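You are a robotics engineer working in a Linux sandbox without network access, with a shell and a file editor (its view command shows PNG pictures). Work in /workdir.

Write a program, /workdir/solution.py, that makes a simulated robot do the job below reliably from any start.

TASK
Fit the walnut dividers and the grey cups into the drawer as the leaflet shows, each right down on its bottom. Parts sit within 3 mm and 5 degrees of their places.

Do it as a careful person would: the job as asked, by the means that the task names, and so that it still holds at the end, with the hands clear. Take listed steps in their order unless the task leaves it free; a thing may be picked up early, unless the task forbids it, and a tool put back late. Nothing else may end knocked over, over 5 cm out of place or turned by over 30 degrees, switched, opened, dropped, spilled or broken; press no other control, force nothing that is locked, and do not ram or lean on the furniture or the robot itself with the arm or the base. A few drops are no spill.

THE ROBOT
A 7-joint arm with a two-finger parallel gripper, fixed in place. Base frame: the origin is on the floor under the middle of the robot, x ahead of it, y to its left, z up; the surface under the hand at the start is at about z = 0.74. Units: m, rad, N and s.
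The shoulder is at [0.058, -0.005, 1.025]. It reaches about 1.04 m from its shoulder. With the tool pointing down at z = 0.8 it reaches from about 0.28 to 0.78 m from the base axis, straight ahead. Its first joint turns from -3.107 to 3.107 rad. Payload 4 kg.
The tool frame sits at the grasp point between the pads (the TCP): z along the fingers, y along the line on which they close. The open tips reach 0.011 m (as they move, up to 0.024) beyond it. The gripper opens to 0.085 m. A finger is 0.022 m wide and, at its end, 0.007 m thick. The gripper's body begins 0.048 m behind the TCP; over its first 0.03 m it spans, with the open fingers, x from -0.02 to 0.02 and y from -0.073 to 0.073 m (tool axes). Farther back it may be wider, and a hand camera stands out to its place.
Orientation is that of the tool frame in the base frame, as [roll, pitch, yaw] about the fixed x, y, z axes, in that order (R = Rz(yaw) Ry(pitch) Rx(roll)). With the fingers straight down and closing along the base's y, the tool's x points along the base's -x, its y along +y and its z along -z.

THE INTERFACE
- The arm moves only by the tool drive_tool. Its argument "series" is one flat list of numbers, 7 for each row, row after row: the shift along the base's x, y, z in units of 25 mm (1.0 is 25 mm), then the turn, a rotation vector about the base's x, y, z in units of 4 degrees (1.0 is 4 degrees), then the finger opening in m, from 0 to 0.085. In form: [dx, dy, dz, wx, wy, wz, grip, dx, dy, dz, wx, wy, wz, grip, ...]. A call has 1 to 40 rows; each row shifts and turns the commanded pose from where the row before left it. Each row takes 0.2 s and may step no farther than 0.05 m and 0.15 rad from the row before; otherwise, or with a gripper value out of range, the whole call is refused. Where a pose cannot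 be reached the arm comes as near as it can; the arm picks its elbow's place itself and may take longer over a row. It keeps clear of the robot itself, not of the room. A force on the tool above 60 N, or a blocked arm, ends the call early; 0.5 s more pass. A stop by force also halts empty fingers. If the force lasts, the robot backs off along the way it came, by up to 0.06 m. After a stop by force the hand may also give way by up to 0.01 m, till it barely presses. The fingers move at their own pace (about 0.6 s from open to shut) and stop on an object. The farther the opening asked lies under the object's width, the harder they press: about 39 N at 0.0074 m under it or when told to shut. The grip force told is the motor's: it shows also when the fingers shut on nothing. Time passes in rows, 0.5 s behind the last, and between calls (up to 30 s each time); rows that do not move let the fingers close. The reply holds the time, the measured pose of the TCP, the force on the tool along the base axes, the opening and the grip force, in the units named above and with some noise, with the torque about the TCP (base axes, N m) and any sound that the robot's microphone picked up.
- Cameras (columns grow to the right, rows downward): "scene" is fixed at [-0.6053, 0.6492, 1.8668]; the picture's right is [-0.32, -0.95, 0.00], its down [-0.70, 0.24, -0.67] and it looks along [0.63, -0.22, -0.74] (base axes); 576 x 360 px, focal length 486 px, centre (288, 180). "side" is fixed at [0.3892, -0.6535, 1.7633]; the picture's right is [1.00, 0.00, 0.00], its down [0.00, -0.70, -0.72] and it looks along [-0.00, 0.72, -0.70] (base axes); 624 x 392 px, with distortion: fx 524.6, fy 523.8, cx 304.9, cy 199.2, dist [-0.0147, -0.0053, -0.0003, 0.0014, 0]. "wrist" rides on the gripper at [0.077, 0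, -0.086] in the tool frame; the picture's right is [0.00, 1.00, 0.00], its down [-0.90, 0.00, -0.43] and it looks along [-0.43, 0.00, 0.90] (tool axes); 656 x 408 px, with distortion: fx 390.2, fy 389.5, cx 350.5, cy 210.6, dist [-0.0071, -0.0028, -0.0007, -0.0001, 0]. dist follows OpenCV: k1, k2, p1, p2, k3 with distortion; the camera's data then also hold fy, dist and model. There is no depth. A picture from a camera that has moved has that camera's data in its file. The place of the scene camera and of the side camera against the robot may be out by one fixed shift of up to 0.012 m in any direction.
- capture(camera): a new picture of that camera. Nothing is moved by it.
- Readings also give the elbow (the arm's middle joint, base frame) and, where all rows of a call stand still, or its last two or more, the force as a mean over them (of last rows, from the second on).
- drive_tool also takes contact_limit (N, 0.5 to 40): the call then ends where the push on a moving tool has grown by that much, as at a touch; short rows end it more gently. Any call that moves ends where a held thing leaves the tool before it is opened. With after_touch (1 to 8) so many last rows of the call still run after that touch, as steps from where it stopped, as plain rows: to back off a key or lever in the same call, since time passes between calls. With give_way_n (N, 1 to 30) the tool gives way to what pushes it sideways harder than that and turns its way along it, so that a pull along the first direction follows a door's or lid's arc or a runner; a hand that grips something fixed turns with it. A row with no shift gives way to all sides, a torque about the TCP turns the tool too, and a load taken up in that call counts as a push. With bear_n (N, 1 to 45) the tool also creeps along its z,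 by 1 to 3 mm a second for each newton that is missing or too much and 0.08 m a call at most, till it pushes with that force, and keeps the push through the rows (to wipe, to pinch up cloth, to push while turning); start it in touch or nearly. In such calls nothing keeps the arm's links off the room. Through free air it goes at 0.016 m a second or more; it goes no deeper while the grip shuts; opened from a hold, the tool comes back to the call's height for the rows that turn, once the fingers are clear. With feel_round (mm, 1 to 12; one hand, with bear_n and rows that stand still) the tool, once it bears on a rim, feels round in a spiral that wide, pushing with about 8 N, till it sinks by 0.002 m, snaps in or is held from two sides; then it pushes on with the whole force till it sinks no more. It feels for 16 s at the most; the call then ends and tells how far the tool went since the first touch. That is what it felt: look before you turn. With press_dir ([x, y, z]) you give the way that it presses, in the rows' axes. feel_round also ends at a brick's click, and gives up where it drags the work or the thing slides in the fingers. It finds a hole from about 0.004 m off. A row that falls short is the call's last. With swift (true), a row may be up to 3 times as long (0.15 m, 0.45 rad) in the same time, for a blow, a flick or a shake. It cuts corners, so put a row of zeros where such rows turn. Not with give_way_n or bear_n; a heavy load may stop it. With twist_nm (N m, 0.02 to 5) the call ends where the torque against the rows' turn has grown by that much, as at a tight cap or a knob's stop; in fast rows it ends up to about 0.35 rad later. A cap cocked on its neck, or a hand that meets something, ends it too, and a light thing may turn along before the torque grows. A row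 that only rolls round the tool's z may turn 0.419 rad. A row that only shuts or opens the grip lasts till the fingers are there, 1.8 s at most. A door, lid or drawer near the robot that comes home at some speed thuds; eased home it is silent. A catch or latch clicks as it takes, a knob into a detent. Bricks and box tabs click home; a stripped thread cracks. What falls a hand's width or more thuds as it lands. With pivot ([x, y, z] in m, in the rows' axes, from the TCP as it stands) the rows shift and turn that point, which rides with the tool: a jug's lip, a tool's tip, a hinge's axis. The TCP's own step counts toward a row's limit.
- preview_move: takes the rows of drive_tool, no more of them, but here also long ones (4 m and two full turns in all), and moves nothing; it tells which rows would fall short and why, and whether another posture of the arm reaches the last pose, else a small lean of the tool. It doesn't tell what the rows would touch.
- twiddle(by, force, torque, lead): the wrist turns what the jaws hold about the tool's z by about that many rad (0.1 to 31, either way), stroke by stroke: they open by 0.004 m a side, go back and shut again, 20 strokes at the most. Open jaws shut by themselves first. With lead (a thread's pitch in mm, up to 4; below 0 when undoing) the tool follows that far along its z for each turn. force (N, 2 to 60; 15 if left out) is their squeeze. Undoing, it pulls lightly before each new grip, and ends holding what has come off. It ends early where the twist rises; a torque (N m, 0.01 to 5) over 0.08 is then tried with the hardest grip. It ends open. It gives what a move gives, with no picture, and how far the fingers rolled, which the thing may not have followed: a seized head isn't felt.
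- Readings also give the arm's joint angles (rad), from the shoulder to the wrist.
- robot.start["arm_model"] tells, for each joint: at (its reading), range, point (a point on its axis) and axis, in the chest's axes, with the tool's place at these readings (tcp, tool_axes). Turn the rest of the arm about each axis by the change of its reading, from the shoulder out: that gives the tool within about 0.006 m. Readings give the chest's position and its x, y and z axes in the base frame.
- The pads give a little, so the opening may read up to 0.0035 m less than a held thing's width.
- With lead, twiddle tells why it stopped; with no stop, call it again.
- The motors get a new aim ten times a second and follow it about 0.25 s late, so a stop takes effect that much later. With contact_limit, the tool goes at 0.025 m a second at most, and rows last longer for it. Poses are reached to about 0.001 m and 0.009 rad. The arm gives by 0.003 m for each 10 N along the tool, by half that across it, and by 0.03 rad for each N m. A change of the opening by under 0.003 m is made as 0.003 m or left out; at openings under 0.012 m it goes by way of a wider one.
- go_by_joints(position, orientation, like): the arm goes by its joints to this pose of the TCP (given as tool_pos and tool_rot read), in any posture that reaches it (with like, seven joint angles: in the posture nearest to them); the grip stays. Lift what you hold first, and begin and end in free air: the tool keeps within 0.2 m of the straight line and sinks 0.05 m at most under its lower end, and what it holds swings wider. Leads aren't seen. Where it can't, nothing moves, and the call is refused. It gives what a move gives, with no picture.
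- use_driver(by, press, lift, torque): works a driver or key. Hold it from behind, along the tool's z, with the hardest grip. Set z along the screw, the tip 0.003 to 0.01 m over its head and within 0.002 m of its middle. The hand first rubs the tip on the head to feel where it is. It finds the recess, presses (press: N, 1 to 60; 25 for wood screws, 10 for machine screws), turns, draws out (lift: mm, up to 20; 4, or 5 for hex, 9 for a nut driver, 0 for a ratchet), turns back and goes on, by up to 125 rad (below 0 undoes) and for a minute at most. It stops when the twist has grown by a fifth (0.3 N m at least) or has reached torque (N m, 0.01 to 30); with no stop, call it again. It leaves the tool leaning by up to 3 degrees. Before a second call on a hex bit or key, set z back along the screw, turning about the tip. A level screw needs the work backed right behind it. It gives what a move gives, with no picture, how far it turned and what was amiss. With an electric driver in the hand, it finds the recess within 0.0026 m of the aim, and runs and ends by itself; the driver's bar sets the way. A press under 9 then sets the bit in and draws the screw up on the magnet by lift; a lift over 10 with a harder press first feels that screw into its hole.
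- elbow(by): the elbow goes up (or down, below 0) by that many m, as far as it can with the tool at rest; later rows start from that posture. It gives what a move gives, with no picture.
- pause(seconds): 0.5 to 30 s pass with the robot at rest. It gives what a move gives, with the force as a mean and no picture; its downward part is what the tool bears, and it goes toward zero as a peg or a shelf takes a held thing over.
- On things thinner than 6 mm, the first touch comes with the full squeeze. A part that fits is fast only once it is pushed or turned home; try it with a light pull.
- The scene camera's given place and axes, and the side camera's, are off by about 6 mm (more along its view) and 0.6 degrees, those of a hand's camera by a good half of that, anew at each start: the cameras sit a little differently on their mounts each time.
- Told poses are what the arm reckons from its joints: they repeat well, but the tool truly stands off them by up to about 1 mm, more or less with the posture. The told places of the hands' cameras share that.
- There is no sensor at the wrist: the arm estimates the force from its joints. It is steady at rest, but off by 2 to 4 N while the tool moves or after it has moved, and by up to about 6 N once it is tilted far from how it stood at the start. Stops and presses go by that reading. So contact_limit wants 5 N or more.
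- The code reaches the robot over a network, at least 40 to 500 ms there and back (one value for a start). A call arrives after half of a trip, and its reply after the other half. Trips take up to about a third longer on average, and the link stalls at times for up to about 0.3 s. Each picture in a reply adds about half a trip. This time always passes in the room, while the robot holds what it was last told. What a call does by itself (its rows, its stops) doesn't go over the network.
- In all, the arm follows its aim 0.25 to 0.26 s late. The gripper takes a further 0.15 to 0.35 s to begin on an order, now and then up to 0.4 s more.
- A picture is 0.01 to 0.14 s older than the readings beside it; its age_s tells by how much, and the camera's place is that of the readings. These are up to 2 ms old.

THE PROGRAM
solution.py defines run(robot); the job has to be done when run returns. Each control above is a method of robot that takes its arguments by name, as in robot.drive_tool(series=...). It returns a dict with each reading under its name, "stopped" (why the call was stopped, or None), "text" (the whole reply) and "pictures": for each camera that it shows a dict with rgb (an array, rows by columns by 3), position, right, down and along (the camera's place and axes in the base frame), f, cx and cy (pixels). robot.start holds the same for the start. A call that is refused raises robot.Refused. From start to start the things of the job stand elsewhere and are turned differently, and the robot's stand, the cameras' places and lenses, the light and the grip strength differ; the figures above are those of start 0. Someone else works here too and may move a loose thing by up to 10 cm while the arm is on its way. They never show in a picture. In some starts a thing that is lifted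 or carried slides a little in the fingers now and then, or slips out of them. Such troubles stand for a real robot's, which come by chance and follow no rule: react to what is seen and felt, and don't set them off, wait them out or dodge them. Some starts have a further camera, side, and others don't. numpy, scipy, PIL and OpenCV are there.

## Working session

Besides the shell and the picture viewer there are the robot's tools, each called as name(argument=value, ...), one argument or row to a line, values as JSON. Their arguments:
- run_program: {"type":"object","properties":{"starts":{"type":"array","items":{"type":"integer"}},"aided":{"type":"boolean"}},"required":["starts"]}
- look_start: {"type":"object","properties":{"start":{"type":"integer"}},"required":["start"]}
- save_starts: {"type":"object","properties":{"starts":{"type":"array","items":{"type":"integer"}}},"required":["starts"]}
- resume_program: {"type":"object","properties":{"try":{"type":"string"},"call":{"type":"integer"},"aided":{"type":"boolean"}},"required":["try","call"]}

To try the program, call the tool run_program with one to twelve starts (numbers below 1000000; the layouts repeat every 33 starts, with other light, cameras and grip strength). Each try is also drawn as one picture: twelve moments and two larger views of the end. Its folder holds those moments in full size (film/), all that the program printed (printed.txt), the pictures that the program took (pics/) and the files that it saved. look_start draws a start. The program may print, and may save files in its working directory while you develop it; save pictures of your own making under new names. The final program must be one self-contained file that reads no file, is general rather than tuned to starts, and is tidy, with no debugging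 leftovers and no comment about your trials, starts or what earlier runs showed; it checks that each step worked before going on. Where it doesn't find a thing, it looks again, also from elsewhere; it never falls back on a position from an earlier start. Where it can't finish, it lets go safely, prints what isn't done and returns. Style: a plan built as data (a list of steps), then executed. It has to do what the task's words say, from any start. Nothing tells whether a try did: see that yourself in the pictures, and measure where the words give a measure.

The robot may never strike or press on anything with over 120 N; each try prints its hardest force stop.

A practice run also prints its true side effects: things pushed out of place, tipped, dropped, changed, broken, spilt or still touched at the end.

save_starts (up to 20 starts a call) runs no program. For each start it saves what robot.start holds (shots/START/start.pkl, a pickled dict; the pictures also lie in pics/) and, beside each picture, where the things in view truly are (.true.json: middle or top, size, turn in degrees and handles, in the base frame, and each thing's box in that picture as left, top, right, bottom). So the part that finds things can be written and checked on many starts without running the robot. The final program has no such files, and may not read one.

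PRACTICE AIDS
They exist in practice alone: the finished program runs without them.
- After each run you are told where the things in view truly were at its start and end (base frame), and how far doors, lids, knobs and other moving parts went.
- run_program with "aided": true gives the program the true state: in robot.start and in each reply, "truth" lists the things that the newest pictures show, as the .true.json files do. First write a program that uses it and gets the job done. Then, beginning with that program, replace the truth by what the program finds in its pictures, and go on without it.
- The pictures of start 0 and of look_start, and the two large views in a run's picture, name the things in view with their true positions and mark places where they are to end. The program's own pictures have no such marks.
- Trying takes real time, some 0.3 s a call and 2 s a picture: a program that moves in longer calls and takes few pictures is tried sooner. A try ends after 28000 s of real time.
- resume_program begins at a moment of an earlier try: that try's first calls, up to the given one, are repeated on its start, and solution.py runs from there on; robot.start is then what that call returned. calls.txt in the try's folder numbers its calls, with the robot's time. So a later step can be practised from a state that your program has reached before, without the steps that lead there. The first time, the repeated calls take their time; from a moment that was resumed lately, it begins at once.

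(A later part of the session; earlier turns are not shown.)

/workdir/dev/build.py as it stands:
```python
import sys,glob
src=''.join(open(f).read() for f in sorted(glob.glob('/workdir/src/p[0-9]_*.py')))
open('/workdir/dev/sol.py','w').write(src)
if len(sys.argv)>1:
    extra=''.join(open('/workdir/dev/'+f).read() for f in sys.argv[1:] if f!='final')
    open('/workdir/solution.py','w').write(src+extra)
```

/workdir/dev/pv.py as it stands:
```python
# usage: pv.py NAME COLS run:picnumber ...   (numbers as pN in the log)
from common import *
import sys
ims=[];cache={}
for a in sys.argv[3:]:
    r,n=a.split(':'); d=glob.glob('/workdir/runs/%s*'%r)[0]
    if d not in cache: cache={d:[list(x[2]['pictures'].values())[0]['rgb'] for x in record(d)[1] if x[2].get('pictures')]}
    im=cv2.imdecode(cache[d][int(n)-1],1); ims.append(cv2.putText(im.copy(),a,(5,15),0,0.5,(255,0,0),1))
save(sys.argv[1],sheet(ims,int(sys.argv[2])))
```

run_program(
  starts=[29,24,25,27],
  aided=true,
)

```text
start 29: the program ran to its end; ended at 1024 s after 552 calls; force stops 0; side effects: none; picture: runs/043_start29/film.png
truly, at the start (base frame, m): long divider middle [0.681, 0.109, 0.77], turned -86.0 degrees; long divider middle [0.721, 0.112, 0.77], turned -86.0 degrees; notched crossbar middle [0.459, 0.496, 0.77], turned -95.0 degrees; notched crossbar middle [0.455, 0.454, 0.77], turned -95.0 degrees; short divider middle [0.476, -0.106, 0.77], turned -118.0 degrees; short divider middle [0.455, -0.146, 0.77], turned -118.0 degrees; short divider middle [0.433, -0.185, 0.77], turned -118.0 degrees; short divider middle [0.606, -0.124, 0.77], turned -92.0 degrees; short divider middle [0.605, -0.169, 0.77], turned -92.0 degrees; short divider middle [0.603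, -0.214, 0.77], turned -92.0 degrees; square cup middle [0.436, 0.626, 0.769], turned 125.0 degrees; square cup middle [0.537, 0.635, 0.769], turned -76.0 degrees; square cup middle [0.626, 0.667, 0.769], turned -7.0 degrees; grooved drawer middle [0.515, 0.195, 0.786], turned -90.0 degrees; narrow slotted block middle [0.457, 0.475, 0.751], turned -95.0 degrees; long slotted block middle [0.701, 0.111, 0.751], turned 4.0 degrees
truly, at the end (base frame, m): long divider middle [0.55, 0.205, 0.771], turned -90.0 degrees; long divider middle [0.481, 0.205, 0.771], turned -90.0 degrees; notched crossbar middle [0.515, 0.139, 0.771], turned -90.0 degrees; notched crossbar middle [0.515, 0.073, 0.771], turned -90.0 degrees; short divider middle [0.446, 0.271, 0.771], turned -90.0 degrees; short divider middle [0.516, 0.337, 0.771], turned -90.0 degrees; short divider middle [0.516, 0.205, 0.771], turned -90.0 degrees; short divider middle [0.584, 0.205, 0.771], turned -90.0 degrees; short divider middle [0.585, 0.271, 0.771], turned -90.0 degrees; short divider middle [0.585, 0.337, 0.771], turned -90.0 degrees; square cup middle [0.447, 0.105, 0.778], turned 89.0 degrees; square cup middle [0.585, 0.108, 0.778], turned -90.0 degrees; square cup middle [0.516, 0.04, 0.778], turned -180.0 degrees; grooved drawer middle [0.515, 0.195, 0.786], turned -90.0 degrees; wide slotted block middle [0.455, -0.146, 0.751], turned -118.0 degrees; long slotted block middle [0.701, 0.111, 0.751], turned 4.0 degrees

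start 24: the program ran to its end; ended at 788 s after 405 calls; force stops 0; side effects: none; picture: runs/043_start24/film.png
truly, at the start (base frame, m): long divider middle [0.46, 0.471, 0.77], turned -32.0 degrees; long divider middle [0.481, 0.505, 0.77], turned -32.0 degrees; notched crossbar middle [0.08, 0.57, 0.77], turned -51.0 degrees; notched crossbar middle [0.107, 0.538, 0.77], turned -51.0 degrees; short divider middle [0.496, 0.144, 0.77], turned -71.0 degrees; short divider middle [0.511, 0.102, 0.77], turned -71.0 degrees; short divider middle [0.526, 0.06, 0.77], turned -71.0 degrees; short divider middle [0.58, 0.235, 0.77], turned -46.0 degrees; short divider middle [0.612, 0.202, 0.77], turned -46.0 degrees; short divider middle [0.643, 0.17, 0.77], turned -46.0 degrees; square cup middle [-0.06, 0.607, 0.769], turned 84.0 degrees; square cup middle [0.113, 0.711, 0.769], turned -78.0 degrees; square cup middle [0.031, 0.8, 0.769], turned -155.0 degrees; grooved drawer middle [0.296, 0.361, 0.786], turned -45.0 degrees; narrow slotted block middle [0.093, 0.554, 0.751], turned -51.0 degrees; long slotted block middle [0.471, 0.488, 0.751], turned 58.0 degrees
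truly, at the end (base frame, m): long divider middle [0.314, 0.393, 0.771], turned -45.0 degrees; long divider middle [0.266, 0.344, 0.771], turned -45.0 degrees; notched crossbar middle [0.337, 0.322, 0.771], turned -45.0 degrees; notched crossbar middle [0.383, 0.274, 0.771], turned -45.0 degrees; short divider middle [0.29, 0.368, 0.771], turned -45.0 degrees; short divider middle [0.197, 0.461, 0.771], turned -45.0 degrees; short divider middle [0.195, 0.365, 0.771], turned -45.0 degrees; short divider middle [0.339, 0.417, 0.771], turned -45.0 degrees; short divider middle [0.292, 0.464, 0.771], turned -45.0 degrees; short divider middle [0.245, 0.51, 0.771], turned -45.0 degrees; square cup middle [0.311, 0.248, 0.778], turned 46.0 degrees; square cup middle [0.407, 0.346, 0.778], turned -135.0 degrees; square cup middle [0.406, 0.251, 0.778], turned 44.0 degrees; grooved drawer middle [0.297, 0.361, 0.786], turned -45.0 degrees; wide slotted block middle [0.511, 0.103, 0.751], turned -71.0 degrees; wide slotted block middle [0.626, 0.226, 0.751], turned -35.0 degrees

start 25: the program ran to its end; ended at 1157 s after 587 calls; force stops 0; side effects: none; picture: runs/043_start25/film.png
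truly, at the start (base frame, m): long divider middle [0.596, 0.112, 0.77], turned -88.0 degrees; long divider middle [0.636, 0.113, 0.77], turned -88.0 degrees; notched crossbar middle [0.519, 0.491, 0.77], turned -84.0 degrees; notched crossbar middle [0.523, 0.449, 0.77], turned -84.0 degrees; short divider middle [0.379, -0.092, 0.77], turned -124.0 degrees; short divider middle [0.354, -0.129, 0.77], turned -124.0 degrees; short divider middle [0.329, -0.167, 0.77], turned -124.0 degrees; short divider middle [0.515, -0.146, 0.77], turned -108.0 degrees; short divider middle [0.502, -0.189, 0.77], turned -108.0 degrees; short divider middle [0.488, -0.232, 0.77], turned -108.0 degrees; square cup middle [0.312, 0.485, 0.769], turned 42.0 degrees; square cup middle [0.366, 0.603, 0.769], turned 163.0 degrees; square cup middle [0.552, 0.596, 0.769], turned -81.0 degrees; grooved drawer middle [0.415, 0.195, 0.786], turned -90.0 degrees; narrow slotted block middle [0.521, 0.47, 0.751], turned -84.0 degrees
truly, at the end (base frame, m): long divider middle [0.449, 0.205, 0.771], turned -90.0 degrees; long divider middle [0.38, 0.205, 0.771], turned -90.0 degrees; notched crossbar middle [0.415, 0.139, 0.771], turned -90.0 degrees; notched crossbar middle [0.415, 0.073, 0.771], turned -90.0 degrees; short divider middle [0.346, 0.271, 0.771], turned -90.0 degrees; short divider middle [0.414, 0.337, 0.771], turned -90.0 degrees; short divider middle [0.415, 0.205, 0.771], turned -90.0 degrees; short divider middle [0.484, 0.205, 0.771], turned -90.0 degrees; short divider middle [0.484, 0.271, 0.771], turned -90.0 degrees; short divider middle [0.484, 0.337, 0.771], turned -90.0 degrees; square cup middle [0.346, 0.106, 0.778], turned 1.0 degrees; square cup middle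 [0.484, 0.106, 0.778], turned 91.0 degrees; square cup middle [0.414, 0.041, 0.778], turned -1.0 degrees; grooved drawer middle [0.415, 0.195, 0.786], turned -90.0 degrees; wide slotted block middle [0.354, -0.13, 0.751], turned -123.0 degrees; long slotted block middle [0.614, 0.112, 0.751], turned 2.0 degrees

start 27: the program ran to its end; ended at 1140 s after 511 calls; force stops 0; side effects: none; picture: runs/043_start27/film.png
truly, at the start (base frame, m): long divider middle [0.45, 0.433, 0.77], turned -45.0 degrees; long divider middle [0.478, 0.462, 0.77], turned -45.0 degrees; notched crossbar middle [0.151, 0.687, 0.77], turned -40.0 degrees; notched crossbar middle [0.183, 0.659, 0.77], turned -40.0 degrees; short divider middle [0.428, 0.122, 0.77], turned -64.0 degrees; short divider middle [0.447, 0.082, 0.77], turned -64.0 degrees; short divider middle [0.467, 0.041, 0.77], turned -64.0 degrees; short divider middle [0.572, 0.225, 0.77], turned -65.0 degrees; short divider middle [0.592, 0.184, 0.77], turned -65.0 degrees; short divider middle [0.611, 0.144, 0.77], turned -65.0 degrees; square cup middle [-0.024, 0.559, 0.769], turned 16.0 degrees; square cup middle [-0.088, 0.683, 0.769], turned 145.0 degrees; square cup middle [0.042, 0.699, 0.769], turned -23.0 degrees; grooved drawer middle [0.297, 0.361, 0.786], turned -45.0 degrees; long slotted block middle [0.464, 0.447, 0.751], turned 45.0 degrees; wide slotted block middle [0.447, 0.082, 0.751], turned -64.0 degrees
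truly, at the end (base frame, m): long divider middle [0.314, 0.392, 0.771], turned -45.0 degrees; long divider middle [0.265, 0.343, 0.771], turned -45.0 degrees; notched crossbar middle [0.337, 0.321, 0.771], turned -45.0 degrees; notched crossbar middle [0.383, 0.274, 0.771], turned -45.0 degrees; short divider middle [0.246, 0.51, 0.771], turned -45.0 degrees; short divider middle [0.289, 0.368, 0.771], turned -45.0 degrees; short divider middle [0.197, 0.461, 0.771], turned -45.0 degrees; short divider middle [0.194, 0.365, 0.771], turned -45.0 degrees; short divider middle [0.339, 0.417, 0.771], turned -45.0 degrees; short divider middle [0.292, 0.464, 0.771], turned -45.0 degrees; square cup middle [0.31, 0.248, 0.778], turned -45.0 degrees; square cup middle [0.405, 0.25, 0.778], turned -45.0 degrees; square cup middle [0.409, 0.347, 0.778], turned -45.0 degrees; grooved drawer middle [0.297, 0.361, 0.786], turned -45.0 degrees; wide slotted block middle [0.448, 0.082, 0.751], turned -64.0 degrees; wide slotted block middle [0.592, 0.184, 0.751], turned -65.0 degrees
```

```bash
cd /workdir/dev; python3 ds.py 043 1800; grep -h -B1 -A1 "SHIFT" ../runs/043*/log.txt | grep -v "^--" | grep "SHIFT\|drawer\|TROUBLE" | sed -e 's/drawer.*TRUE/TRUE/' | cut -c1-130 | paste - - | cut -c1-200
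```

```text
== 043_start24
    TIDY LATE lo 7 -1 -0 [#69 the long divider does not sit in the fingers as it was taken] p0=0 TIDY LATE cr -1 4 0 TIDY LATE sh -1 -3 0 TIDY LATE sh 5 -1 -0 TIDY LATE sh 1 -15 -0 [#248 the fingers met something beside the short divider] TIDY LATE cu 8 0 3 [#302 the cup does not sit in the fingers as it was taken] p0=-0 TIDY LATE cu 12 9 -5 [#316 the fingers met something beside the cup] TIDY LATE cu -5 1 -2 TIDY LATE cu 4 -0 -0 TIDY LATE cu -6 0 0
== 043_start25
    TIDY LATE lo 2 -1 -0 TIDY LATE cr -19 8 0 [#113 the fingers met something beside the crossbar]
    #145 m2 SLIP [#171 the crossbar does not stand as it seemed to] L0.94(-246,109,31 e1 6/6) w6:0/0 p0=3 TIDY LATE sh -4 -2 -0 TIDY LATE sh 7 -0 -0 [#344 the short divider does not sit in the fingers as it was take] p0=-0 TIDY LATE sh -7 2 0 [#382 the short divider does not sit in the fingers as it was take] p0=0 TIDY LATE cu 6 12 -0 [#416 the fingers met something beside the cup] TIDY LATE cu -0 7 -0 TIDY LATE cu 8 2 -1 [#468 the cup does not sit in the fingers as it was taken] p0=0 TIDY LATE cu -2 -19 0 [#484 the fingers met something beside the cup] TIDY LATE cu 3 0 -0 TIDY LATE cu 15 -0 -3
    #532 m12 SLIP TIDY LATE cu -4 1 -5
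== 043_start27
    TIDY LATE lo -0 17 -0 [#72 the fingers met something beside the long divider] TIDY LATE sh 3 6 -0 [#208 the fingers met something beside the short divider] TIDY LATE sh 4 0 0 TIDY LATE sh -5 -7 -0 [#298 the fingers met something beside the short divider] TIDY LATE cu 1 -29 8 [#350 the fingers did not close on the cup] TIDY LATE cu 7 1 -1 [#384 the cup does not sit in the fingers as it was taken] p0=-0 TIDY LATE cu 2 -1 -0 TIDY LATE cu 8 2 -2 [#422 the cup does not sit in the fingers as it was taken] p0=0 TIDY LATE cu 6 -1 0 [#440 the cup does not sit in the fingers as it was taken] p0=0 TIDY LATE cu 9 1 -5 [#458 the cup does not sit in the fingers as it was taken] p0=0 TIDY LATE cu -4 -0 3
== 043_start29
    TIDY LATE lo -7 9 0 [#41 the fingers met something beside the long divider] TIDY LATE sh 4 -0 0 TIDY LATE sh -8 2 -0 [#205 the short divider does not sit in the fingers as it was take] p0=0 TIDY LATE sh 5 1 0 TIDY LATE sh -45 39 -0 [#262 the fingers did not close on the short divider] L0.91(419,87,29 e1 0/180) TIDY LATE sh -8 -21 0 [#325 the fingers did not close on the short divider] TIDY LATE cu -4 10 -0 [#373 the fingers met something beside the cup] TIDY LATE cu 7 -0 -0 [#403 the cup does not sit in the fingers as it was taken] p0=1 TIDY LATE cu -3 14 6 [#417 the fingers met something beside the cup] TIDY LATE cu 7 1 -0 [#469 the cup does not sit in the fingers as it was taken] p0=0 TIDY LATE cu -4 0 -0 TIDY LATE cu 11 13 -0 [#503 the fingers met something beside the cup] TIDY LATE cu 1 -3 0
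#69 p22    hand 0.92 [ 0.01  0.12 -0.76 -0.04  0.16 -0.04] SHIFT -6.1	#69 p22 TROUBLE the long divider does not sit in the fingers as it was taken
#232 p54    hand 0.92 [-0.14  0.01 -0.58  0.01  0.32  0.01] SHIFT -4.9	#232 p54    TRUE short d=[ 0.6 -0.2  0.9] tilt 0/0 z [ 98. 143.]
#302 p73    hand 0.5 [ 0.05 -0.03  0.31 -0.11  0.4  -2.97] SHIFT -9.0	#302 p73 TROUBLE the cup does not sit in the fingers as it was taken
#350 p88    hand 0.5 [-0.01  0.   -0.51  0.04  0.41  0.99] SHIFT 4.2	#350 p88    TRUE squar d=[1.1 0.6 7.9] tilt 0/0 z [ 99. 157.]
#370 p92    hand 0.51 [-0.01  0.17 -0.13 -0.    0.37 -0.01] SHIFT -5.2	#370 p92    TRUE squar d=[1.7 0.5 8.1] tilt 0/0 z [ 99. 158.]
#390 p96    hand 0.59 [-0.02 -0.45 -0.67 -0.21 -0.13  0.08] SHIFT 5.4	#390 p96    TRUE squar d=[-0.   0.4  7.6] tilt 1/0 z [ 99. 158.]
#324 p91    hand 0.93 [-0.29 -0.1  -1.26 -0.02  0.37 -0.03] SHIFT 3.1	#324 p91    TRUE short d=[ 1.1 -0.4  0.6] tilt 0/0 z [ 99. 143.]
#344 p95    hand 0.94 [ 0.04  0.06  0.36 -0.04 -0.05  0.02] SHIFT -7.7	#344 p95 TROUBLE the short divider does not sit in the fingers as it was taken
#382 p103    hand 1.0 [-0.29 -0.02 -1.34 -0.01  0.38 -0.  ] SHIFT 6.3	#382 p103 TROUBLE the short divider does not sit in the fingers as it was taken
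#468 p126    hand 0.49 [0.01 0.14 0.03 0.01 0.54 0.8 ] SHIFT -8.5	#468 p126 TROUBLE the cup does not sit in the fingers as it was taken
#514 p141    hand 0.52 [-0.05  0.14 -0.04  0.01  0.48  0.02] SHIFT -3.5	#514 p141    TRUE squar d=[1.6 0.4 8.6] tilt 0/0 z [ 99. 158.]
#262 p69    hand 0.92 [-0.19  0.   -0.99 -0.06  0.29  0.01] SHIFT -3.8	#262 p69    TRUE short d=[ 0.3 -0.3 -0. ] tilt 0/0 z [ 99. 143.]
#384 p103    hand 0.56 [0.03 0.01 0.47 0.01 0.49 0.91] SHIFT -8.0	#384 p103 TROUBLE the cup does not sit in the fingers as it was taken
#422 p111    hand 0.55 [-0.04  0.02 -0.87  0.05  0.74  1.61] SHIFT -8.7	#422 p111 TROUBLE the cup does not sit in the fingers as it was taken
#440 p115    hand 0.62 [-0.05 -0.06 -0.19 -0.04  0.67 -0.29] SHIFT -6.1	#440 p115 TROUBLE the cup does not sit in the fingers as it was taken
#458 p119    hand 0.55 [ 0.   -0.11  0.54  0.1   0.61  3.3 ] SHIFT -9.4	#458 p119 TROUBLE the cup does not sit in the fingers as it was taken
#496 p127    hand 0.53 [ 0.01  0.08 -0.01  0.1  -0.8  -2.77] SHIFT 5.1	#496 p127    TRUE squar d=[-0.8  0.5  8.4] tilt 0/0 z [ 99. 157.]
#169 p50    hand 0.98 [-0.26  0.05 -0.98 -0.01 -0.19  0.  ] SHIFT -4.7	#169 p50    TRUE short d=[-0.3  0.8 -0.1] tilt 0/0 z [ 98. 142.]
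#205 p56    hand 0.96 [-0.06  0.11 -0.75 -0.01  0.1  -0.16] SHIFT 8.0	#205 p56 TROUBLE the short divider does not sit in the fingers as it was taken
#245 p64    hand 0.89 [-0.16 -0.02 -0.23 -0.   -0.04 -0.01] SHIFT -5.3	#245 p64    TRUE short d=[0.1 0.  0.8] tilt 0/0 z [ 98. 143.]
#403 p114    hand 0.59 [ 0.05 -0.    0.91 -0.02  0.47 -0.1 ] SHIFT -7.1	#403 p114 TROUBLE the cup does not sit in the fingers as it was taken
#469 p133    hand 0.57 [0.01 0.21 0.3  0.01 0.16 0.46] SHIFT -6.8	#469 p133 TROUBLE the cup does not sit in the fingers as it was taken
#487 p137    hand 0.62 [ 0.02 -0.03  1.11 -0.03 -0.28  0.1 ] SHIFT 3.9	#487 p137    TRUE squar d=[-0.5  0.1  9.9] tilt 0/0 z [101. 159.]
```

```bash
cd /workdir/dev; cp -r ../src ../src_043; python3 build.py rec.py xdrop.py; rm -f ../runs/02[4-8]*/rec.pkl; df -h /workdir | tail -1
```

```text
/dev/vda        252G   12G   70G  15% /
```

run_program(
  starts=[55,56,57,58,61,64],
  aided=true,
)

```text
start 55: the program ran to its end; ended at 1736 s after 879 calls; force stops 0; side effects: none; picture: runs/044_start55/film.png
truly, at the start (base frame, m): long divider middle [0.375, 0.513, 0.77], turned -41.0 degrees; long divider middle [0.402, 0.543, 0.77], turned -41.0 degrees; notched crossbar middle [0.051, 0.625, 0.77], turned -42.0 degrees; notched crossbar middle [0.082, 0.597, 0.77], turned -42.0 degrees; short divider middle [0.435, 0.121, 0.77], turned -32.0 degrees; short divider middle [0.473, 0.097, 0.77], turned -32.0 degrees; short divider middle [0.512, 0.073, 0.77], turned -32.0 degrees; short divider middle [0.546, 0.312, 0.77], turned -23.0 degrees; short divider middle [0.588, 0.294, 0.77], turned -23.0 degrees; short divider middle [0.629, 0.276, 0.77], turned -23.0 degrees;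 square cup middle [-0.075, 0.648, 0.769], turned 174.0 degrees; square cup middle [-0.041, 0.798, 0.769], turned 67.0 degrees; square cup middle [0.154, 0.782, 0.769], turned 144.0 degrees; grooved drawer middle [0.261, 0.396, 0.786], turned -45.0 degrees; wide slotted block middle [0.473, 0.097, 0.751], turned -32.0 degrees; wide slotted block middle [0.588, 0.294, 0.751], turned -23.0 degrees
truly, at the end (base frame, m): long divider middle [0.276, 0.427, 0.771], turned -45.0 degrees; long divider middle [0.228, 0.379, 0.771], turned -45.0 degrees; notched crossbar middle [0.298, 0.356, 0.771], turned -45.0 degrees; notched crossbar middle [0.345, 0.309, 0.771], turned -45.0 degrees; short divider middle [0.252, 0.403, 0.771], turned -45.0 degrees; short divider middle [0.159, 0.496, 0.771], turned -45.0 degrees; short divider middle [0.156, 0.401, 0.771], turned -45.0 degrees; short divider middle [0.301, 0.451, 0.771], turned -45.0 degrees; short divider middle [0.254, 0.498, 0.771], turned -45.0 degrees; short divider middle [0.207, 0.545, 0.771], turned -45.0 degrees; square cup middle [0.272, 0.284, 0.778], turned -45.0 degrees; square cup middle [0.368, 0.285, 0.778], turned 44.0 degrees; square cup middle [0.371, 0.381, 0.778], turned 135.0 degrees; grooved drawer middle [0.259, 0.396, 0.786], turned -45.0 degrees; wide slotted block middle [0.472, 0.098, 0.751], turned -31.0 degrees; wide slotted block middle [0.587, 0.294, 0.751], turned -23.0 degrees

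start 56: the program ran to its end; ended at 1204 s after 593 calls; force stops 0; side effects: none; picture: runs/044_start56/film.png
truly, at the start (base frame, m): long divider middle [0.385, 0.575, 0.77], turned -47.0 degrees; long divider middle [0.415, 0.603, 0.77], turned -47.0 degrees; notched crossbar middle [0.106, 0.638, 0.77], turned -27.0 degrees; notched crossbar middle [0.143, 0.619, 0.77], turned -27.0 degrees; short divider middle [0.506, 0.202, 0.77], turned -54.0 degrees; short divider middle [0.533, 0.166, 0.77], turned -54.0 degrees; short divider middle [0.559, 0.129, 0.77], turned -54.0 degrees; short divider middle [0.602, 0.294, 0.77], turned -30.0 degrees; short divider middle [0.641, 0.272, 0.77], turned -30.0 degrees; short divider middle [0.68, 0.249, 0.77], turned -30.0 degrees; square cup middle [-0.06, 0.6, 0.769], turned -63.0 degrees; square cup middle [-0.1, 0.717, 0.769], turned 107.0 degrees; square cup middle [0.223, 0.803, 0.769], turned 54.0 degrees; grooved drawer middle [0.332, 0.396, 0.786], turned -45.0 degrees; narrow slotted block middle [0.124, 0.628, 0.751], turned -27.0 degrees; long slotted block middle [0.4, 0.589, 0.751], turned 43.0 degrees
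truly, at the end (base frame, m): long divider middle [0.349, 0.427, 0.771], turned -45.0 degrees; long divider middle [0.3, 0.379, 0.771], turned -45.0 degrees; notched crossbar middle [0.372, 0.357, 0.771], turned -45.0 degrees; notched crossbar middle [0.418, 0.31, 0.771], turned -45.0 degrees; short divider middle [0.281, 0.546, 0.771], turned -45.0 degrees; short divider middle [0.325, 0.403, 0.771], turned -45.0 degrees; short divider middle [0.232, 0.496, 0.771], turned -45.0 degrees; short divider middle [0.327, 0.498, 0.771], turned -45.0 degrees; short divider middle [0.229, 0.401, 0.771], turned -45.0 degrees; short divider middle [0.374, 0.452, 0.771], turned -45.0 degrees; square cup middle [0.346, 0.285, 0.778], turned -136.0 degrees; square cup middle [0.445, 0.382, 0.778], turned 45.0 degrees; square cup middle [0.44, 0.287, 0.778], turned -45.0 degrees; grooved drawer middle [0.332, 0.396, 0.786], turned -45.0 degrees; wide slotted block middle [0.533, 0.166, 0.751], turned -55.0 degrees; wide slotted block middle [0.64, 0.272, 0.751], turned -30.0 degrees

start 57: the program ran to its end; ended at 1351 s after 677 calls; force stops 0; side effects: none; picture: runs/044_start57/film.png
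truly, at the start (base frame, m): long divider middle [0.46, 0.471, 0.77], turned -32.0 degrees; long divider middle [0.481, 0.505, 0.77], turned -32.0 degrees; notched crossbar middle [0.08, 0.57, 0.77], turned -51.0 degrees; notched crossbar middle [0.107, 0.538, 0.77], turned -51.0 degrees; short divider middle [0.496, 0.144, 0.77], turned -71.0 degrees; short divider middle [0.511, 0.102, 0.77], turned -71.0 degrees; short divider middle [0.526, 0.06, 0.77], turned -71.0 degrees; short divider middle [0.58, 0.235, 0.77], turned -46.0 degrees; short divider middle [0.612, 0.202, 0.77], turned -46.0 degrees; short divider middle [0.643, 0.17, 0.77], turned -46.0 degrees; square cup middle [-0.06, 0.607, 0.769], turned 84.0 degrees; square cup middle [0.113, 0.711, 0.769], turned -78.0 degrees; square cup middle [0.031, 0.8, 0.769], turned -155.0 degrees; wide slotted block middle [0.511, 0.102, 0.751], turned -71.0 degrees; wide slotted block middle [0.612, 0.202, 0.751], turned -46.0 degrees; grooved drawer middle [0.296, 0.361, 0.786], turned -45.0 degrees
truly, at the end (base frame, m): long divider middle [0.314, 0.392, 0.771], turned -45.0 degrees; long divider middle [0.265, 0.344, 0.771], turned -45.0 degrees; notched crossbar middle [0.337, 0.321, 0.771], turned -45.0 degrees; notched crossbar middle [0.383, 0.275, 0.771], turned 135.0 degrees; short divider middle [0.29, 0.368, 0.771], turned -45.0 degrees; short divider middle [0.197, 0.461, 0.771], turned -45.0 degrees; short divider middle [0.194, 0.366, 0.771], turned -45.0 degrees; short divider middle [0.339, 0.417, 0.771], turned 135.0 degrees; short divider middle [0.292, 0.464, 0.771], turned -45.0 degrees; short divider middle [0.246, 0.51, 0.771], turned -45.0 degrees; square cup middle [0.311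, 0.249, 0.778], turned 43.0 degrees; square cup middle [0.409, 0.347, 0.778], turned -135.0 degrees; square cup middle [0.407, 0.251, 0.778], turned 47.0 degrees; grooved drawer middle [0.297, 0.361, 0.786], turned -45.0 degrees; wide slotted block middle [0.511, 0.102, 0.751], turned -71.0 degrees; wide slotted block middle [0.612, 0.203, 0.751], turned -46.0 degrees

start 58: the program ran to its end; ended at 1373 s after 621 calls; force stops 0; side effects: none; picture: runs/044_start58/film.png
truly, at the start (base frame, m): long divider middle [0.596, 0.112, 0.77], turned -88.0 degrees; long divider middle [0.636, 0.113, 0.77], turned -88.0 degrees; notched crossbar middle [0.519, 0.491, 0.77], turned -84.0 degrees; notched crossbar middle [0.523, 0.449, 0.77], turned -84.0 degrees; short divider middle [0.379, -0.092, 0.77], turned -124.0 degrees; short divider middle [0.354, -0.129, 0.77], turned -124.0 degrees; short divider middle [0.329, -0.167, 0.77], turned -124.0 degrees; short divider middle [0.515, -0.146, 0.77], turned -108.0 degrees; short divider middle [0.502, -0.189, 0.77], turned -108.0 degrees; short divider middle [0.488, -0.232, 0.77], turned -108.0 degrees; square cup middle [0.312, 0.485, 0.769], turned 42.0 degrees; square cup middle [0.366, 0.603, 0.769], turned 163.0 degrees; square cup middle [0.552, 0.596, 0.769], turned -81.0 degrees; grooved drawer middle [0.415, 0.195, 0.786], turned -90.0 degrees; long slotted block middle [0.616, 0.112, 0.751], turned 2.0 degrees
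truly, at the end (base frame, m): long divider middle [0.449, 0.205, 0.771], turned -90.0 degrees; long divider middle [0.381, 0.205, 0.771], turned -90.0 degrees; notched crossbar middle [0.415, 0.139, 0.771], turned -90.0 degrees; notched crossbar middle [0.415, 0.073, 0.771], turned -90.0 degrees; short divider middle [0.346, 0.271, 0.771], turned -90.0 degrees; short divider middle [0.415, 0.337, 0.771], turned 90.0 degrees; short divider middle [0.415, 0.205, 0.771], turned -90.0 degrees; short divider middle [0.484, 0.205, 0.771], turned -90.0 degrees; short divider middle [0.484, 0.271, 0.771], turned -90.0 degrees; short divider middle [0.484, 0.337, 0.771], turned -90.0 degrees; square cup middle [0.347, 0.105, 0.778], turned 0.0 degrees; square cup middle [0.484, 0.105, 0.778], turned 90.0 degrees; square cup middle [0.414, 0.04, 0.778], turned 0.0 degrees; grooved drawer middle [0.415, 0.195, 0.786], turned -90.0 degrees; wide slotted block middle [0.355, -0.128, 0.751], turned -125.0 degrees; long slotted block middle [0.614, 0.112, 0.751], turned 2.0 degrees

start 61: the program ran to its end; ended at 655 s after 293 calls; force stops 0; side effects: none; picture: runs/044_start61/film.png
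truly, at the start (base frame, m): long divider middle [0.5, 0.496, 0.77], turned -56.0 degrees; long divider middle [0.533, 0.519, 0.77], turned -56.0 degrees; notched crossbar middle [0.169, 0.616, 0.77], turned -43.0 degrees; notched crossbar middle [0.2, 0.587, 0.77], turned -43.0 degrees; short divider middle [0.582, 0.115, 0.77], turned -47.0 degrees; short divider middle [0.613, 0.082, 0.77], turned -47.0 degrees; short divider middle [0.643, 0.049, 0.77], turned -47.0 degrees; short divider middle [0.717, 0.302, 0.77], turned -73.0 degrees; short divider middle [0.73, 0.259, 0.77], turned -73.0 degrees; short divider middle [0.743, 0.216, 0.77], turned -73.0 degrees; square cup middle [0.012, 0.553, 0.769], turned -93.0 degrees; square cup middle [0.071, 0.67, 0.769], turned -25.0 degrees; square cup middle [0.226, 0.81, 0.769], turned 178.0 degrees; narrow slotted block middle [0.185, 0.601, 0.751], turned -43.0 degrees; grooved drawer middle [0.367, 0.361, 0.786], turned -45.0 degrees
truly, at the end (base frame, m): long divider middle [0.385, 0.392, 0.771], turned -45.0 degrees; long divider middle [0.563, 0.563, 0.744], turned -45.0 degrees; notched crossbar middle [0.169, 0.616, 0.77], turned -43.0 degrees; notched crossbar middle [0.2, 0.587, 0.77], turned -43.0 degrees; short divider middle [0.582, 0.115, 0.77], turned -47.0 degrees; short divider middle [0.613, 0.082, 0.77], turned -47.0 degrees; short divider middle [0.643, 0.049, 0.77], turned -47.0 degrees; short divider middle [0.717, 0.302, 0.77], turned -73.0 degrees; short divider middle [0.73, 0.259, 0.77], turned -73.0 degrees; short divider middle [0.743, 0.216, 0.77], turned -73.0 degrees; square cup middle [0.012, 0.553, 0.769], turned -93.0 degrees; square cup middle [0.071, 0.67, 0.769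], turned -25.0 degrees; square cup middle [0.226, 0.81, 0.769], turned 178.0 degrees; drawer leaflet middle [0.69, 0.608, 0.873], turned -45.0 degrees; long slotted block middle [0.511, 0.504, 0.751], turned 35.0 degrees; grooved drawer middle [0.367, 0.361, 0.786], turned -45.0 degrees

start 64: the program ran to its end; ended at 1222 s after 612 calls; force stops 0; side effects: none; picture: runs/044_start64/film.png
truly, at the start (base frame, m): long divider middle [0.612, -0.141, 0.77], turned -94.0 degrees; long divider middle [0.652, -0.144, 0.77], turned -94.0 degrees; notched crossbar middle [0.525, 0.228, 0.77], turned -85.0 degrees; notched crossbar middle [0.529, 0.186, 0.77], turned -85.0 degrees; short divider middle [0.378, -0.364, 0.77], turned -77.0 degrees; short divider middle [0.388, -0.408, 0.77], turned -77.0 degrees; short divider middle [0.399, -0.452, 0.77], turned -77.0 degrees; short divider middle [0.573, -0.399, 0.77], turned -88.0 degrees; short divider middle [0.575, -0.443, 0.77], turned -88.0 degrees; short divider middle [0.576, -0.488, 0.77], turned -88.0 degrees; square cup middle [0.324, 0.205, 0.769], turned 11.0 degrees; square cup middle [0.372, 0.345, 0.769], turned 163.0 degrees; square cup middle [0.56, 0.352, 0.769], turned 80.0 degrees; grooved drawer middle [0.415, -0.105, 0.786], turned -90.0 degrees; long slotted block middle [0.632, -0.142, 0.751], turned -4.0 degrees; narrow slotted block middle [0.527, 0.207, 0.751], turned -85.0 degrees
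truly, at the end (base frame, m): long divider middle [0.45, -0.095, 0.771], turned -90.0 degrees; long divider middle [0.381, -0.095, 0.771], turned -90.0 degrees; notched crossbar middle [0.416, -0.161, 0.771], turned 90.0 degrees; notched crossbar middle [0.415, -0.227, 0.771], turned -90.0 degrees; short divider middle [0.484, 0.037, 0.771], turned -90.0 degrees; short divider middle [0.415, -0.095, 0.771], turned -90.0 degrees; short divider middle [0.415, 0.037, 0.771], turned -90.0 degrees; short divider middle [0.347, -0.029, 0.771], turned -90.0 degrees; short divider middle [0.484, -0.095, 0.771], turned -90.0 degrees; short divider middle [0.485, -0.029, 0.771], turned -90.0 degrees; square cup middle [0.346, -0.194, 0.778], turned 0.0 degrees; square cup middle [0.483, -0.194, 0.778], turned 90.0 degrees; square cup middle [0.414, -0.261, 0.778], turned -89.0 degrees; grooved drawer middle [0.415, -0.104, 0.786], turned -90.0 degrees; wide slotted block middle [0.388, -0.408, 0.751], turned -77.0 degrees; wide slotted block middle [0.575, -0.442, 0.751], turned -88.0 degrees
```

```bash
cd /workdir/dev; python3 ds.py 044 1500; tail -50 ../runs/044_start61/log.txt | cut -c1-220
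```

```text
== 044_start55
    #45 m0 drop long
    #152 m4 drop crossbar
    #208 m6 drop short TIDY MOVED short divider 61 [#270 the short divider does not stand as it seemed to] TIDY MOVED drawer 59
    #346 m12 drop short
    #421 m15 drop cup L0.7(-435,-120,27 e1 90/90) w57:20/70 p0=-1 TIDY MOVED cup 45 [#505 the cup does not stand as it seemed to]
    #558 m19 SLIP L0.77(-582,65,26 e2 90/90) w58:35/35 [#618 the arm was stopped on its way: row 1 row 1: joint 4 6 at it] L0.74(-583,65,26 e2 90/90) w57:35/35
    #683 m21 SLIP L0.73(-604,103,28 e0 90/90) w57:40/40 p0=1 L0.72(442,83,26 e2 90/91) w57:24/66
    #770 m22 SLIP L0.69(445,99,26 e2 90/90) w57:24/65
    #821 m23 SLIP
== 044_start56
    #66 m1 drop long L0.89(-6,-24,60 e1 9/9) w9:0/0 p0=-0 TIDY MOVED crossbar 28 [#148 the crossbar does not stand as it seemed to]
    #204 m5 drop crossbar TIDY MOVED short divider 40 [#254 the short divider does not stand as it seemed to]
    #304 m9 drop short
    #414 m14 drop short [#466 the fingers did not close on the cup]
    #518 m18 drop cup TIDY MOVED drawer 81
== 044_start57
    TIDY MOVED drawer 90
    #78 m1 drop long
    #121 m3 drop crossbar L0.88(141,6,60 e1 91/91) w44:0/0F p0=-0 L0.75(210,0,95 e1 90/94) w6:72/0 p0=-1
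    #246 m6 drop short L0.83(251,34,3 e0 90/91) w64:0/0F p0=-0 L0.87(211,40,94 e1 90/89) w6:67/0 p0=1
    #379 m10 drop short L0.88(19,62,65 e0 136/43) w6:40/11 p0=0 TIDY MOVED short divider 18 [#452 the short divider does not stand as it seemed to] TIDY MOVED cup 80 [#520 the cup does not stand as it seemed to]
    #576 m17 drop cup [#606 the cup does not stand as it seemed to]
== 044_start58
    #47 m0 drop long TIDY MOVED drawer 38 TIDY MOVED crossbar 97 [#123 the crossbar does not stand as it seemed to]
    #179 m5 drop crossbar L0.98(-288,102,30 e1 6/5) w6:0/0 p0=0
    #271 m8 drop short L0.82(300,77,4 e1 90/89) w64:0/0F p0=0 L0.78(211,40,95 e1 90/91) w6:68/0 p0=-1 TIDY MOVED short divider 46 [#385 the short divider does not stand as it seemed to]
    #436 m13 drop short
    #506 m16 drop cup [#554 the fingers did not close on the cup]
== 044_start61
    #67 m1 drop long L0.83(24,277,5 e1 90/89) w44:0/0F [#109 the fingers met something beside the long divider] L0.86(24,276,5 e1 90/90) none drag(-12,-4) L0.89(13,276,5 e1 90/90) none drag(-9,-9) L0.85(3,272,4 e1 90/92) none drag(-12,-4) L0.86(-6,271,5 e1 90/91) none drag(12,4) GAVE UP long divider
== 044_start64
    TIDY MOVED drawer 14
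    #73 m1 drop long L0.93(3,-5,62 e1 9/9) w9:0/0 p0=1
    #175 m4 drop crossbar L0.87(26,32,65 e1 90/90) w44:0/0F p0=-0 L0.82(211,39,95 e1 90/91) w6:69/0 p0=-0 TIDY MOVED short divider 29 [#287 the short divider does not stand as it seemed to]
    #335 m9 drop short TIDY MOVED short divider 80 [#401 the short divider does not stand as it seemed to] [#439 the short divider does not go in] p0=-4
    #475 m14 drop short
    #565 m18 drop cup
#197 p67 drawer 0.88 [ 361.19  368.07  739.94    1.49   -0.06 -787.94]
#219 p76     spot cup 0.58 [-377.97 -116.61]
#219 p76     spot cup 0.55 [-417.94    9.81]
#219 p76     spot cup 0.58 [-408.29  216.29]
#219 p76     spot short divider 0.82 [378.66 162.77]
#219 p76     spot short divider 0.86 [338.37 184.07]
#219 p76     spot short divider 0.8 [298.98 205.48]
#219 p76     spot crossbar 0.9 [-311.17   39.3 ]
#219 p76     spot crossbar 0.91 [-268.67   40.55]
#219 p76     spot short divider 0.8 [380.35 -22.94]
#219 p76     spot short divider 0.87 [425.98 -24.8 ]
#219 p76     spot short divider 0.97 [336.28 -21.24]
#219 p76 survey 11 4 [('cr', -269, 41), ('cr', -311, 39), ('sh', 336, -21), ('sh', 426, -25), ('sh', 338, 184), ('sh', 379, 163), ('sh', 380, -23), ('sh', 299, 205), ('cu', -378, -117), ('cu', -408, 216), ('cu', -418, 10
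#223 p78 fallen long divider 0.91 403 [286.02] [  3.9  272.86   4.83 -90.21   0.75  -0.58]
#223 p78 MARK 5 call 223 t 484.2
#233 p81 fallen long divider 0.85 844 [412.32] [  3.37 272.28   4.31 -91.5    0.7   -0.57]
#233 p81 LOCATED long divider 0.85 TRUE long  d=[-0.6  0.3 -0.2] tilt 90/92 z [0. 9.]
#233 p81   refit 0.93 680 [ 0.61 -0.38 -0.1 ]
#233 p81   refit 0.92 91 [-0.96  0.67 -0.07]
#233 p81   refit 1.0 3 [-2.04  0.76 -0.07]
#233 p81   refit 1.0 1 [ 3.32  2.05 -0.2 ]
#233 p81 RIGHT 2 None
#233 p81 DRAG (array([  3.3 , 266.99,  34.35]), array([-12.08,  -4.81]))
#235 p81   !! drive_tool stopped in row 15: the force on the tool changed by as much as was asked []
#239 p82 drawer 0.89 [ 361.77  368.41  740.06    2.1    -2.26 -788.48]
#261 p91     spot cup 0.53 [-408.29  214.84]
#261 p91     spot cup 0.63 [-376.64 -115.39]
#261 p91     spot cup 0.57 [-419.46    7.87]
#261 p91     spot crossbar 0.91 [-269.24   39.44]
#261 p91     spot short divider 0.91 [298.16 205.08]
#261 p91     spot short divider 0.97 [337.05 184.28]
#261 p91     spot crossbar 0.9 [-310.87   38.06]
#261 p91     spot short divider 0.84 [425.29 -25.63]
#261 p91     spot short divider 0.88 [377.85 163.08]
#261 p91     spot short divider 0.83 [380.29 -23.87]
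#261 p91     spot short divider 0.87 [336.01 -22.12]
#261 p91 survey 11 4 [('cr', -269, 39), ('cr', -311, 38), ('sh', 337, 184), ('sh', 298, 205), ('sh', 378, 163), ('sh', 336, -22), ('sh', 425, -26), ('sh', 380, -24), ('cu', -377, -115), ('cu', -419, 8), ('cu', -408, 215)
#265 p93 fallen long divider 0.87 789 [405.32] [ -6.24 270.33   4.54 -90.53   0.86  -0.73]
#265 p93 MARK 6 call 265 t 591.7
#275 p96 fallen long divider 0.86 841 [415.98] [ -6.08 270.72   4.61 -91.1    0.87  -0.75]
#275 p96 LOCATED long divider 0.86 TRUE long  d=[-0.7  0.6 -0. ] tilt 90/91 z [0. 9.]
#275 p96   refit 0.93 703 [ 0.05 -0.35 -0.06]
#275 p96   refit 0.72 11 [-1.76  0.13 -4.29]
#275 p96   refit 0.77 125 [-0.76  0.65  0.15]
#275 p96   refit 0.0 0 [ 0.  0. -0.]
#275 p96 RIGHT 2 None
#275 p96 DRAG (array([ -6.17, 265.43,  34.64]), array([12.1 ,  4.76]))
#277 p96   !! drive_tool stopped in row 15: the force on the tool changed by as much as was asked []
#279 p96 GAVE UP long divider
#293 p96 real 800.92 cpu 201.73
```

```bash
cd /workdir/dev; sed -n '/^#67 /,/^#160 /p' ../runs/044_start61/log.txt | grep -v "spot " | cut -c1-220; python3 pv.py d61 3 044_start61:32 044_start61:34 044_start61:36 044_start61:94 044_start61:95 044_start61:96
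```

```text
#67 p21 DROPPED long divider 10
#67 p21 TROUBLE the arm was stopped on its way: practice drop
#71 p22 drawer 0.9 [ 360.83  368.43  739.92    1.5     0.41 -787.11]
#93 p31 survey 11 4 [('cr', -311, 39), ('cr', -269, 41), ('sh', 299, 206), ('sh', 336, -22), ('sh', 427, -25), ('sh', 382, -24), ('sh', 379, 163), ('sh', 339, 185), ('cu', -418, 9), ('cu', -408, 216), ('cu', -377, -115)]
#97 p33 fallen long divider 0.91 500 [400.66] [ 24.13 276.32   5.39 -90.93   1.16  -0.72]
#97 p33 MARK 2 call 97 t 177.2
#107 p36 fallen long divider 0.83 858 [410.41] [ 24.31 276.63   4.74 -89.07   1.33  -1.35]
#107 p36 LOCATED long divider 0.83 TRUE long  d=[-0.3  0.7 -1. ] tilt 90/89 z [0. 9.]
#107 p36   refit 0.96 685 [-0.21 -0.24 -0.08]
#107 p36   refit 1.0 3 [-0.9   0.34 -0.18]
#107 p36   refit 0.93 145 [-1.34 -0.53 -0.25]
#107 p36   refit 1.0 1 [-3.41 -2.21  0.04]
#107 p36 RIGHT 2 (np.float64(6.082633701046961), np.float64(44.000000000000036), array([ 0.01,  0.01, -1.  ]), array([-0., -0., -1.]), array([232.7,  40. ,  96.5]))
#109 p36   !! drive_tool stopped in row 8: the force on the tool changed by as much as was asked []
#109 p36 TROUBLE the fingers met something beside the long divider
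#113 p37 drawer 0.9 [ 361.12  367.92  740.1     0.21   -0.66 -787.13]
#135 p46 survey 11 4 [('cr', -311, 40), ('cr', -269, 41), ('sh', 378, 163), ('sh', 338, 185), ('sh', 380, -24), ('sh', 298, 205), ('sh', 426, -26), ('sh', 336, -22), ('cu', -418, 9), ('cu', -408, 216), ('cu', -378, -115)
#139 p48 fallen long divider 0.87 731 [374.81] [ 23.54 275.86   4.56 -89.94   1.06  -0.78]
#139 p48 MARK 3 call 139 t 274.8
#149 p51 fallen long divider 0.86 854 [366.84] [ 23.55 275.61   5.35 -90.35   1.    -0.9 ]
#149 p51 LOCATED long divider 0.86 TRUE long  d=[-0.1  1.4  0.2] tilt 90/90 z [0. 9.]
#149 p51   refit 0.9 716 [-0.06  0.08 -0.01]
#149 p51   refit 1.0 1 [-1.28  0.48 -0.26]
#149 p51   refit 0.83 194 [-0.39 -0.12 -0.2 ]
#149 p51   refit 0.0 0 [-0.  0. -0.]
#149 p51 RIGHT 2 None
#149 p51 DRAG (array([ 23.44, 270.32,  35.37]), array([-12.11,  -4.72]))
#151 p51   !! drive_tool stopped in row 16: the force on the tool changed by as much as was asked []
#155 p52 drawer 0.89 [ 360.91  368.36  739.9     0.77   -0.92 -788.32]
#177 p61 survey 11 4 [('cr', -311, 39), ('cr', -268, 40), ('sh', 338, 185), ('sh', 426, -25), ('sh', 378, 163), ('sh', 381, -23), ('sh', 336, -22), ('sh', 299, 206), ('cu', -377, -116), ('cu', -417, 9), ('cu', -406, 217)
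#181 p63 fallen long divider 0.8 712 [428.34] [ 12.67 276.46   4.73 -88.66   0.7   -0.41]
#181 p63 MARK 4 call 181 t 373.7
#191 p66 fallen long divider 0.89 845 [360.02] [ 13.26 275.97   5.14 -89.92   0.58  -0.56]
#191 p66 LOCATED long divider 0.89 TRUE long  d=[-0.3  1.1  0.4] tilt 90/90 z [0. 9.]
#191 p66   refit 0.93 697 [-0.26 -0.31 -0.07]
#191 p66   refit 1.0 2 [-1.83  0.72  0.03]
#191 p66   refit 0.92 115 [-1.18 -0.2  -0.25]
#191 p66   refit 0.0 0 [ 0. -0. -0.]
#191 p66 RIGHT 2 None
#191 p66 DRAG (array([ 13.2 , 270.68,  35.16]), array([-9.31, -9.07]))
#193 p66   !! drive_tool stopped in row 15: the force on the tool changed by as much as was asked []
#197 p67 drawer 0.88 [ 361.19  368.07  739.94    1.49   -0.06 -787.94]
#219 p76 survey 11 4 [('cr', -269, 41), ('cr', -311, 39), ('sh', 336, -21), ('sh', 426, -25), ('sh', 338, 184), ('sh', 379, 163), ('sh', 380, -23), ('sh', 299, 205), ('cu', -378, -117), ('cu', -408, 216), ('cu', -418, 10
#223 p78 fallen long divider 0.91 403 [286.02] [  3.9  272.86   4.83 -90.21   0.75  -0.58]
#223 p78 MARK 5 call 223 t 484.2
#233 p81 fallen long divider 0.85 844 [412.32] [  3.37 272.28   4.31 -91.5    0.7   -0.57]
#233 p81 LOCATED long divider 0.85 TRUE long  d=[-0.6  0.3 -0.2] tilt 90/92 z [0. 9.]
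#233 p81   refit 0.93 680 [ 0.61 -0.38 -0.1 ]
#233 p81   refit 0.92 91 [-0.96  0.67 -0.07]
#233 p81   refit 1.0 3 [-2.04  0.76 -0.07]
#233 p81   refit 1.0 1 [ 3.32  2.05 -0.2 ]
#233 p81 RIGHT 2 None
#233 p81 DRAG (array([  3.3 , 266.99,  34.35]), array([-12.08,  -4.81]))
#235 p81   !! drive_tool stopped in row 15: the force on the tool changed by as much as was asked []
#239 p82 drawer 0.89 [ 361.77  368.41  740.06    2.1    -2.26 -788.48]
#261 p91 survey 11 4 [('cr', -269, 39), ('cr', -311, 38), ('sh', 337, 184), ('sh', 298, 205), ('sh', 378, 163), ('sh', 336, -22), ('sh', 425, -26), ('sh', 380, -24), ('cu', -377, -115), ('cu', -419, 8), ('cu', -408, 215)
#265 p93 fallen long divider 0.87 789 [405.32] [ -6.24 270.33   4.54 -90.53   0.86  -0.73]
#265 p93 MARK 6 call 265 t 591.7
#275 p96 fallen long divider 0.86 841 [415.98] [ -6.08 270.72   4.61 -91.1    0.87  -0.75]
#275 p96 LOCATED long divider 0.86 TRUE long  d=[-0.7  0.6 -0. ] tilt 90/91 z [0. 9.]
#275 p96   refit 0.93 703 [ 0.05 -0.35 -0.06]
#275 p96   refit 0.72 11 [-1.76  0.13 -4.29]
#275 p96   refit 0.77 125 [-0.76  0.65  0.15]
#275 p96   refit 0.0 0 [ 0.  0. -0.]
#275 p96 RIGHT 2 None
#275 p96 DRAG (array([ -6.17, 265.43,  34.64]), array([12.1 ,  4.76]))
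#277 p96   !! drive_tool stopped in row 15: the force on the tool changed by as much as was asked []
#279 p96 GAVE UP long divider
#293 p96 real 800.92 cpu 201.73
```

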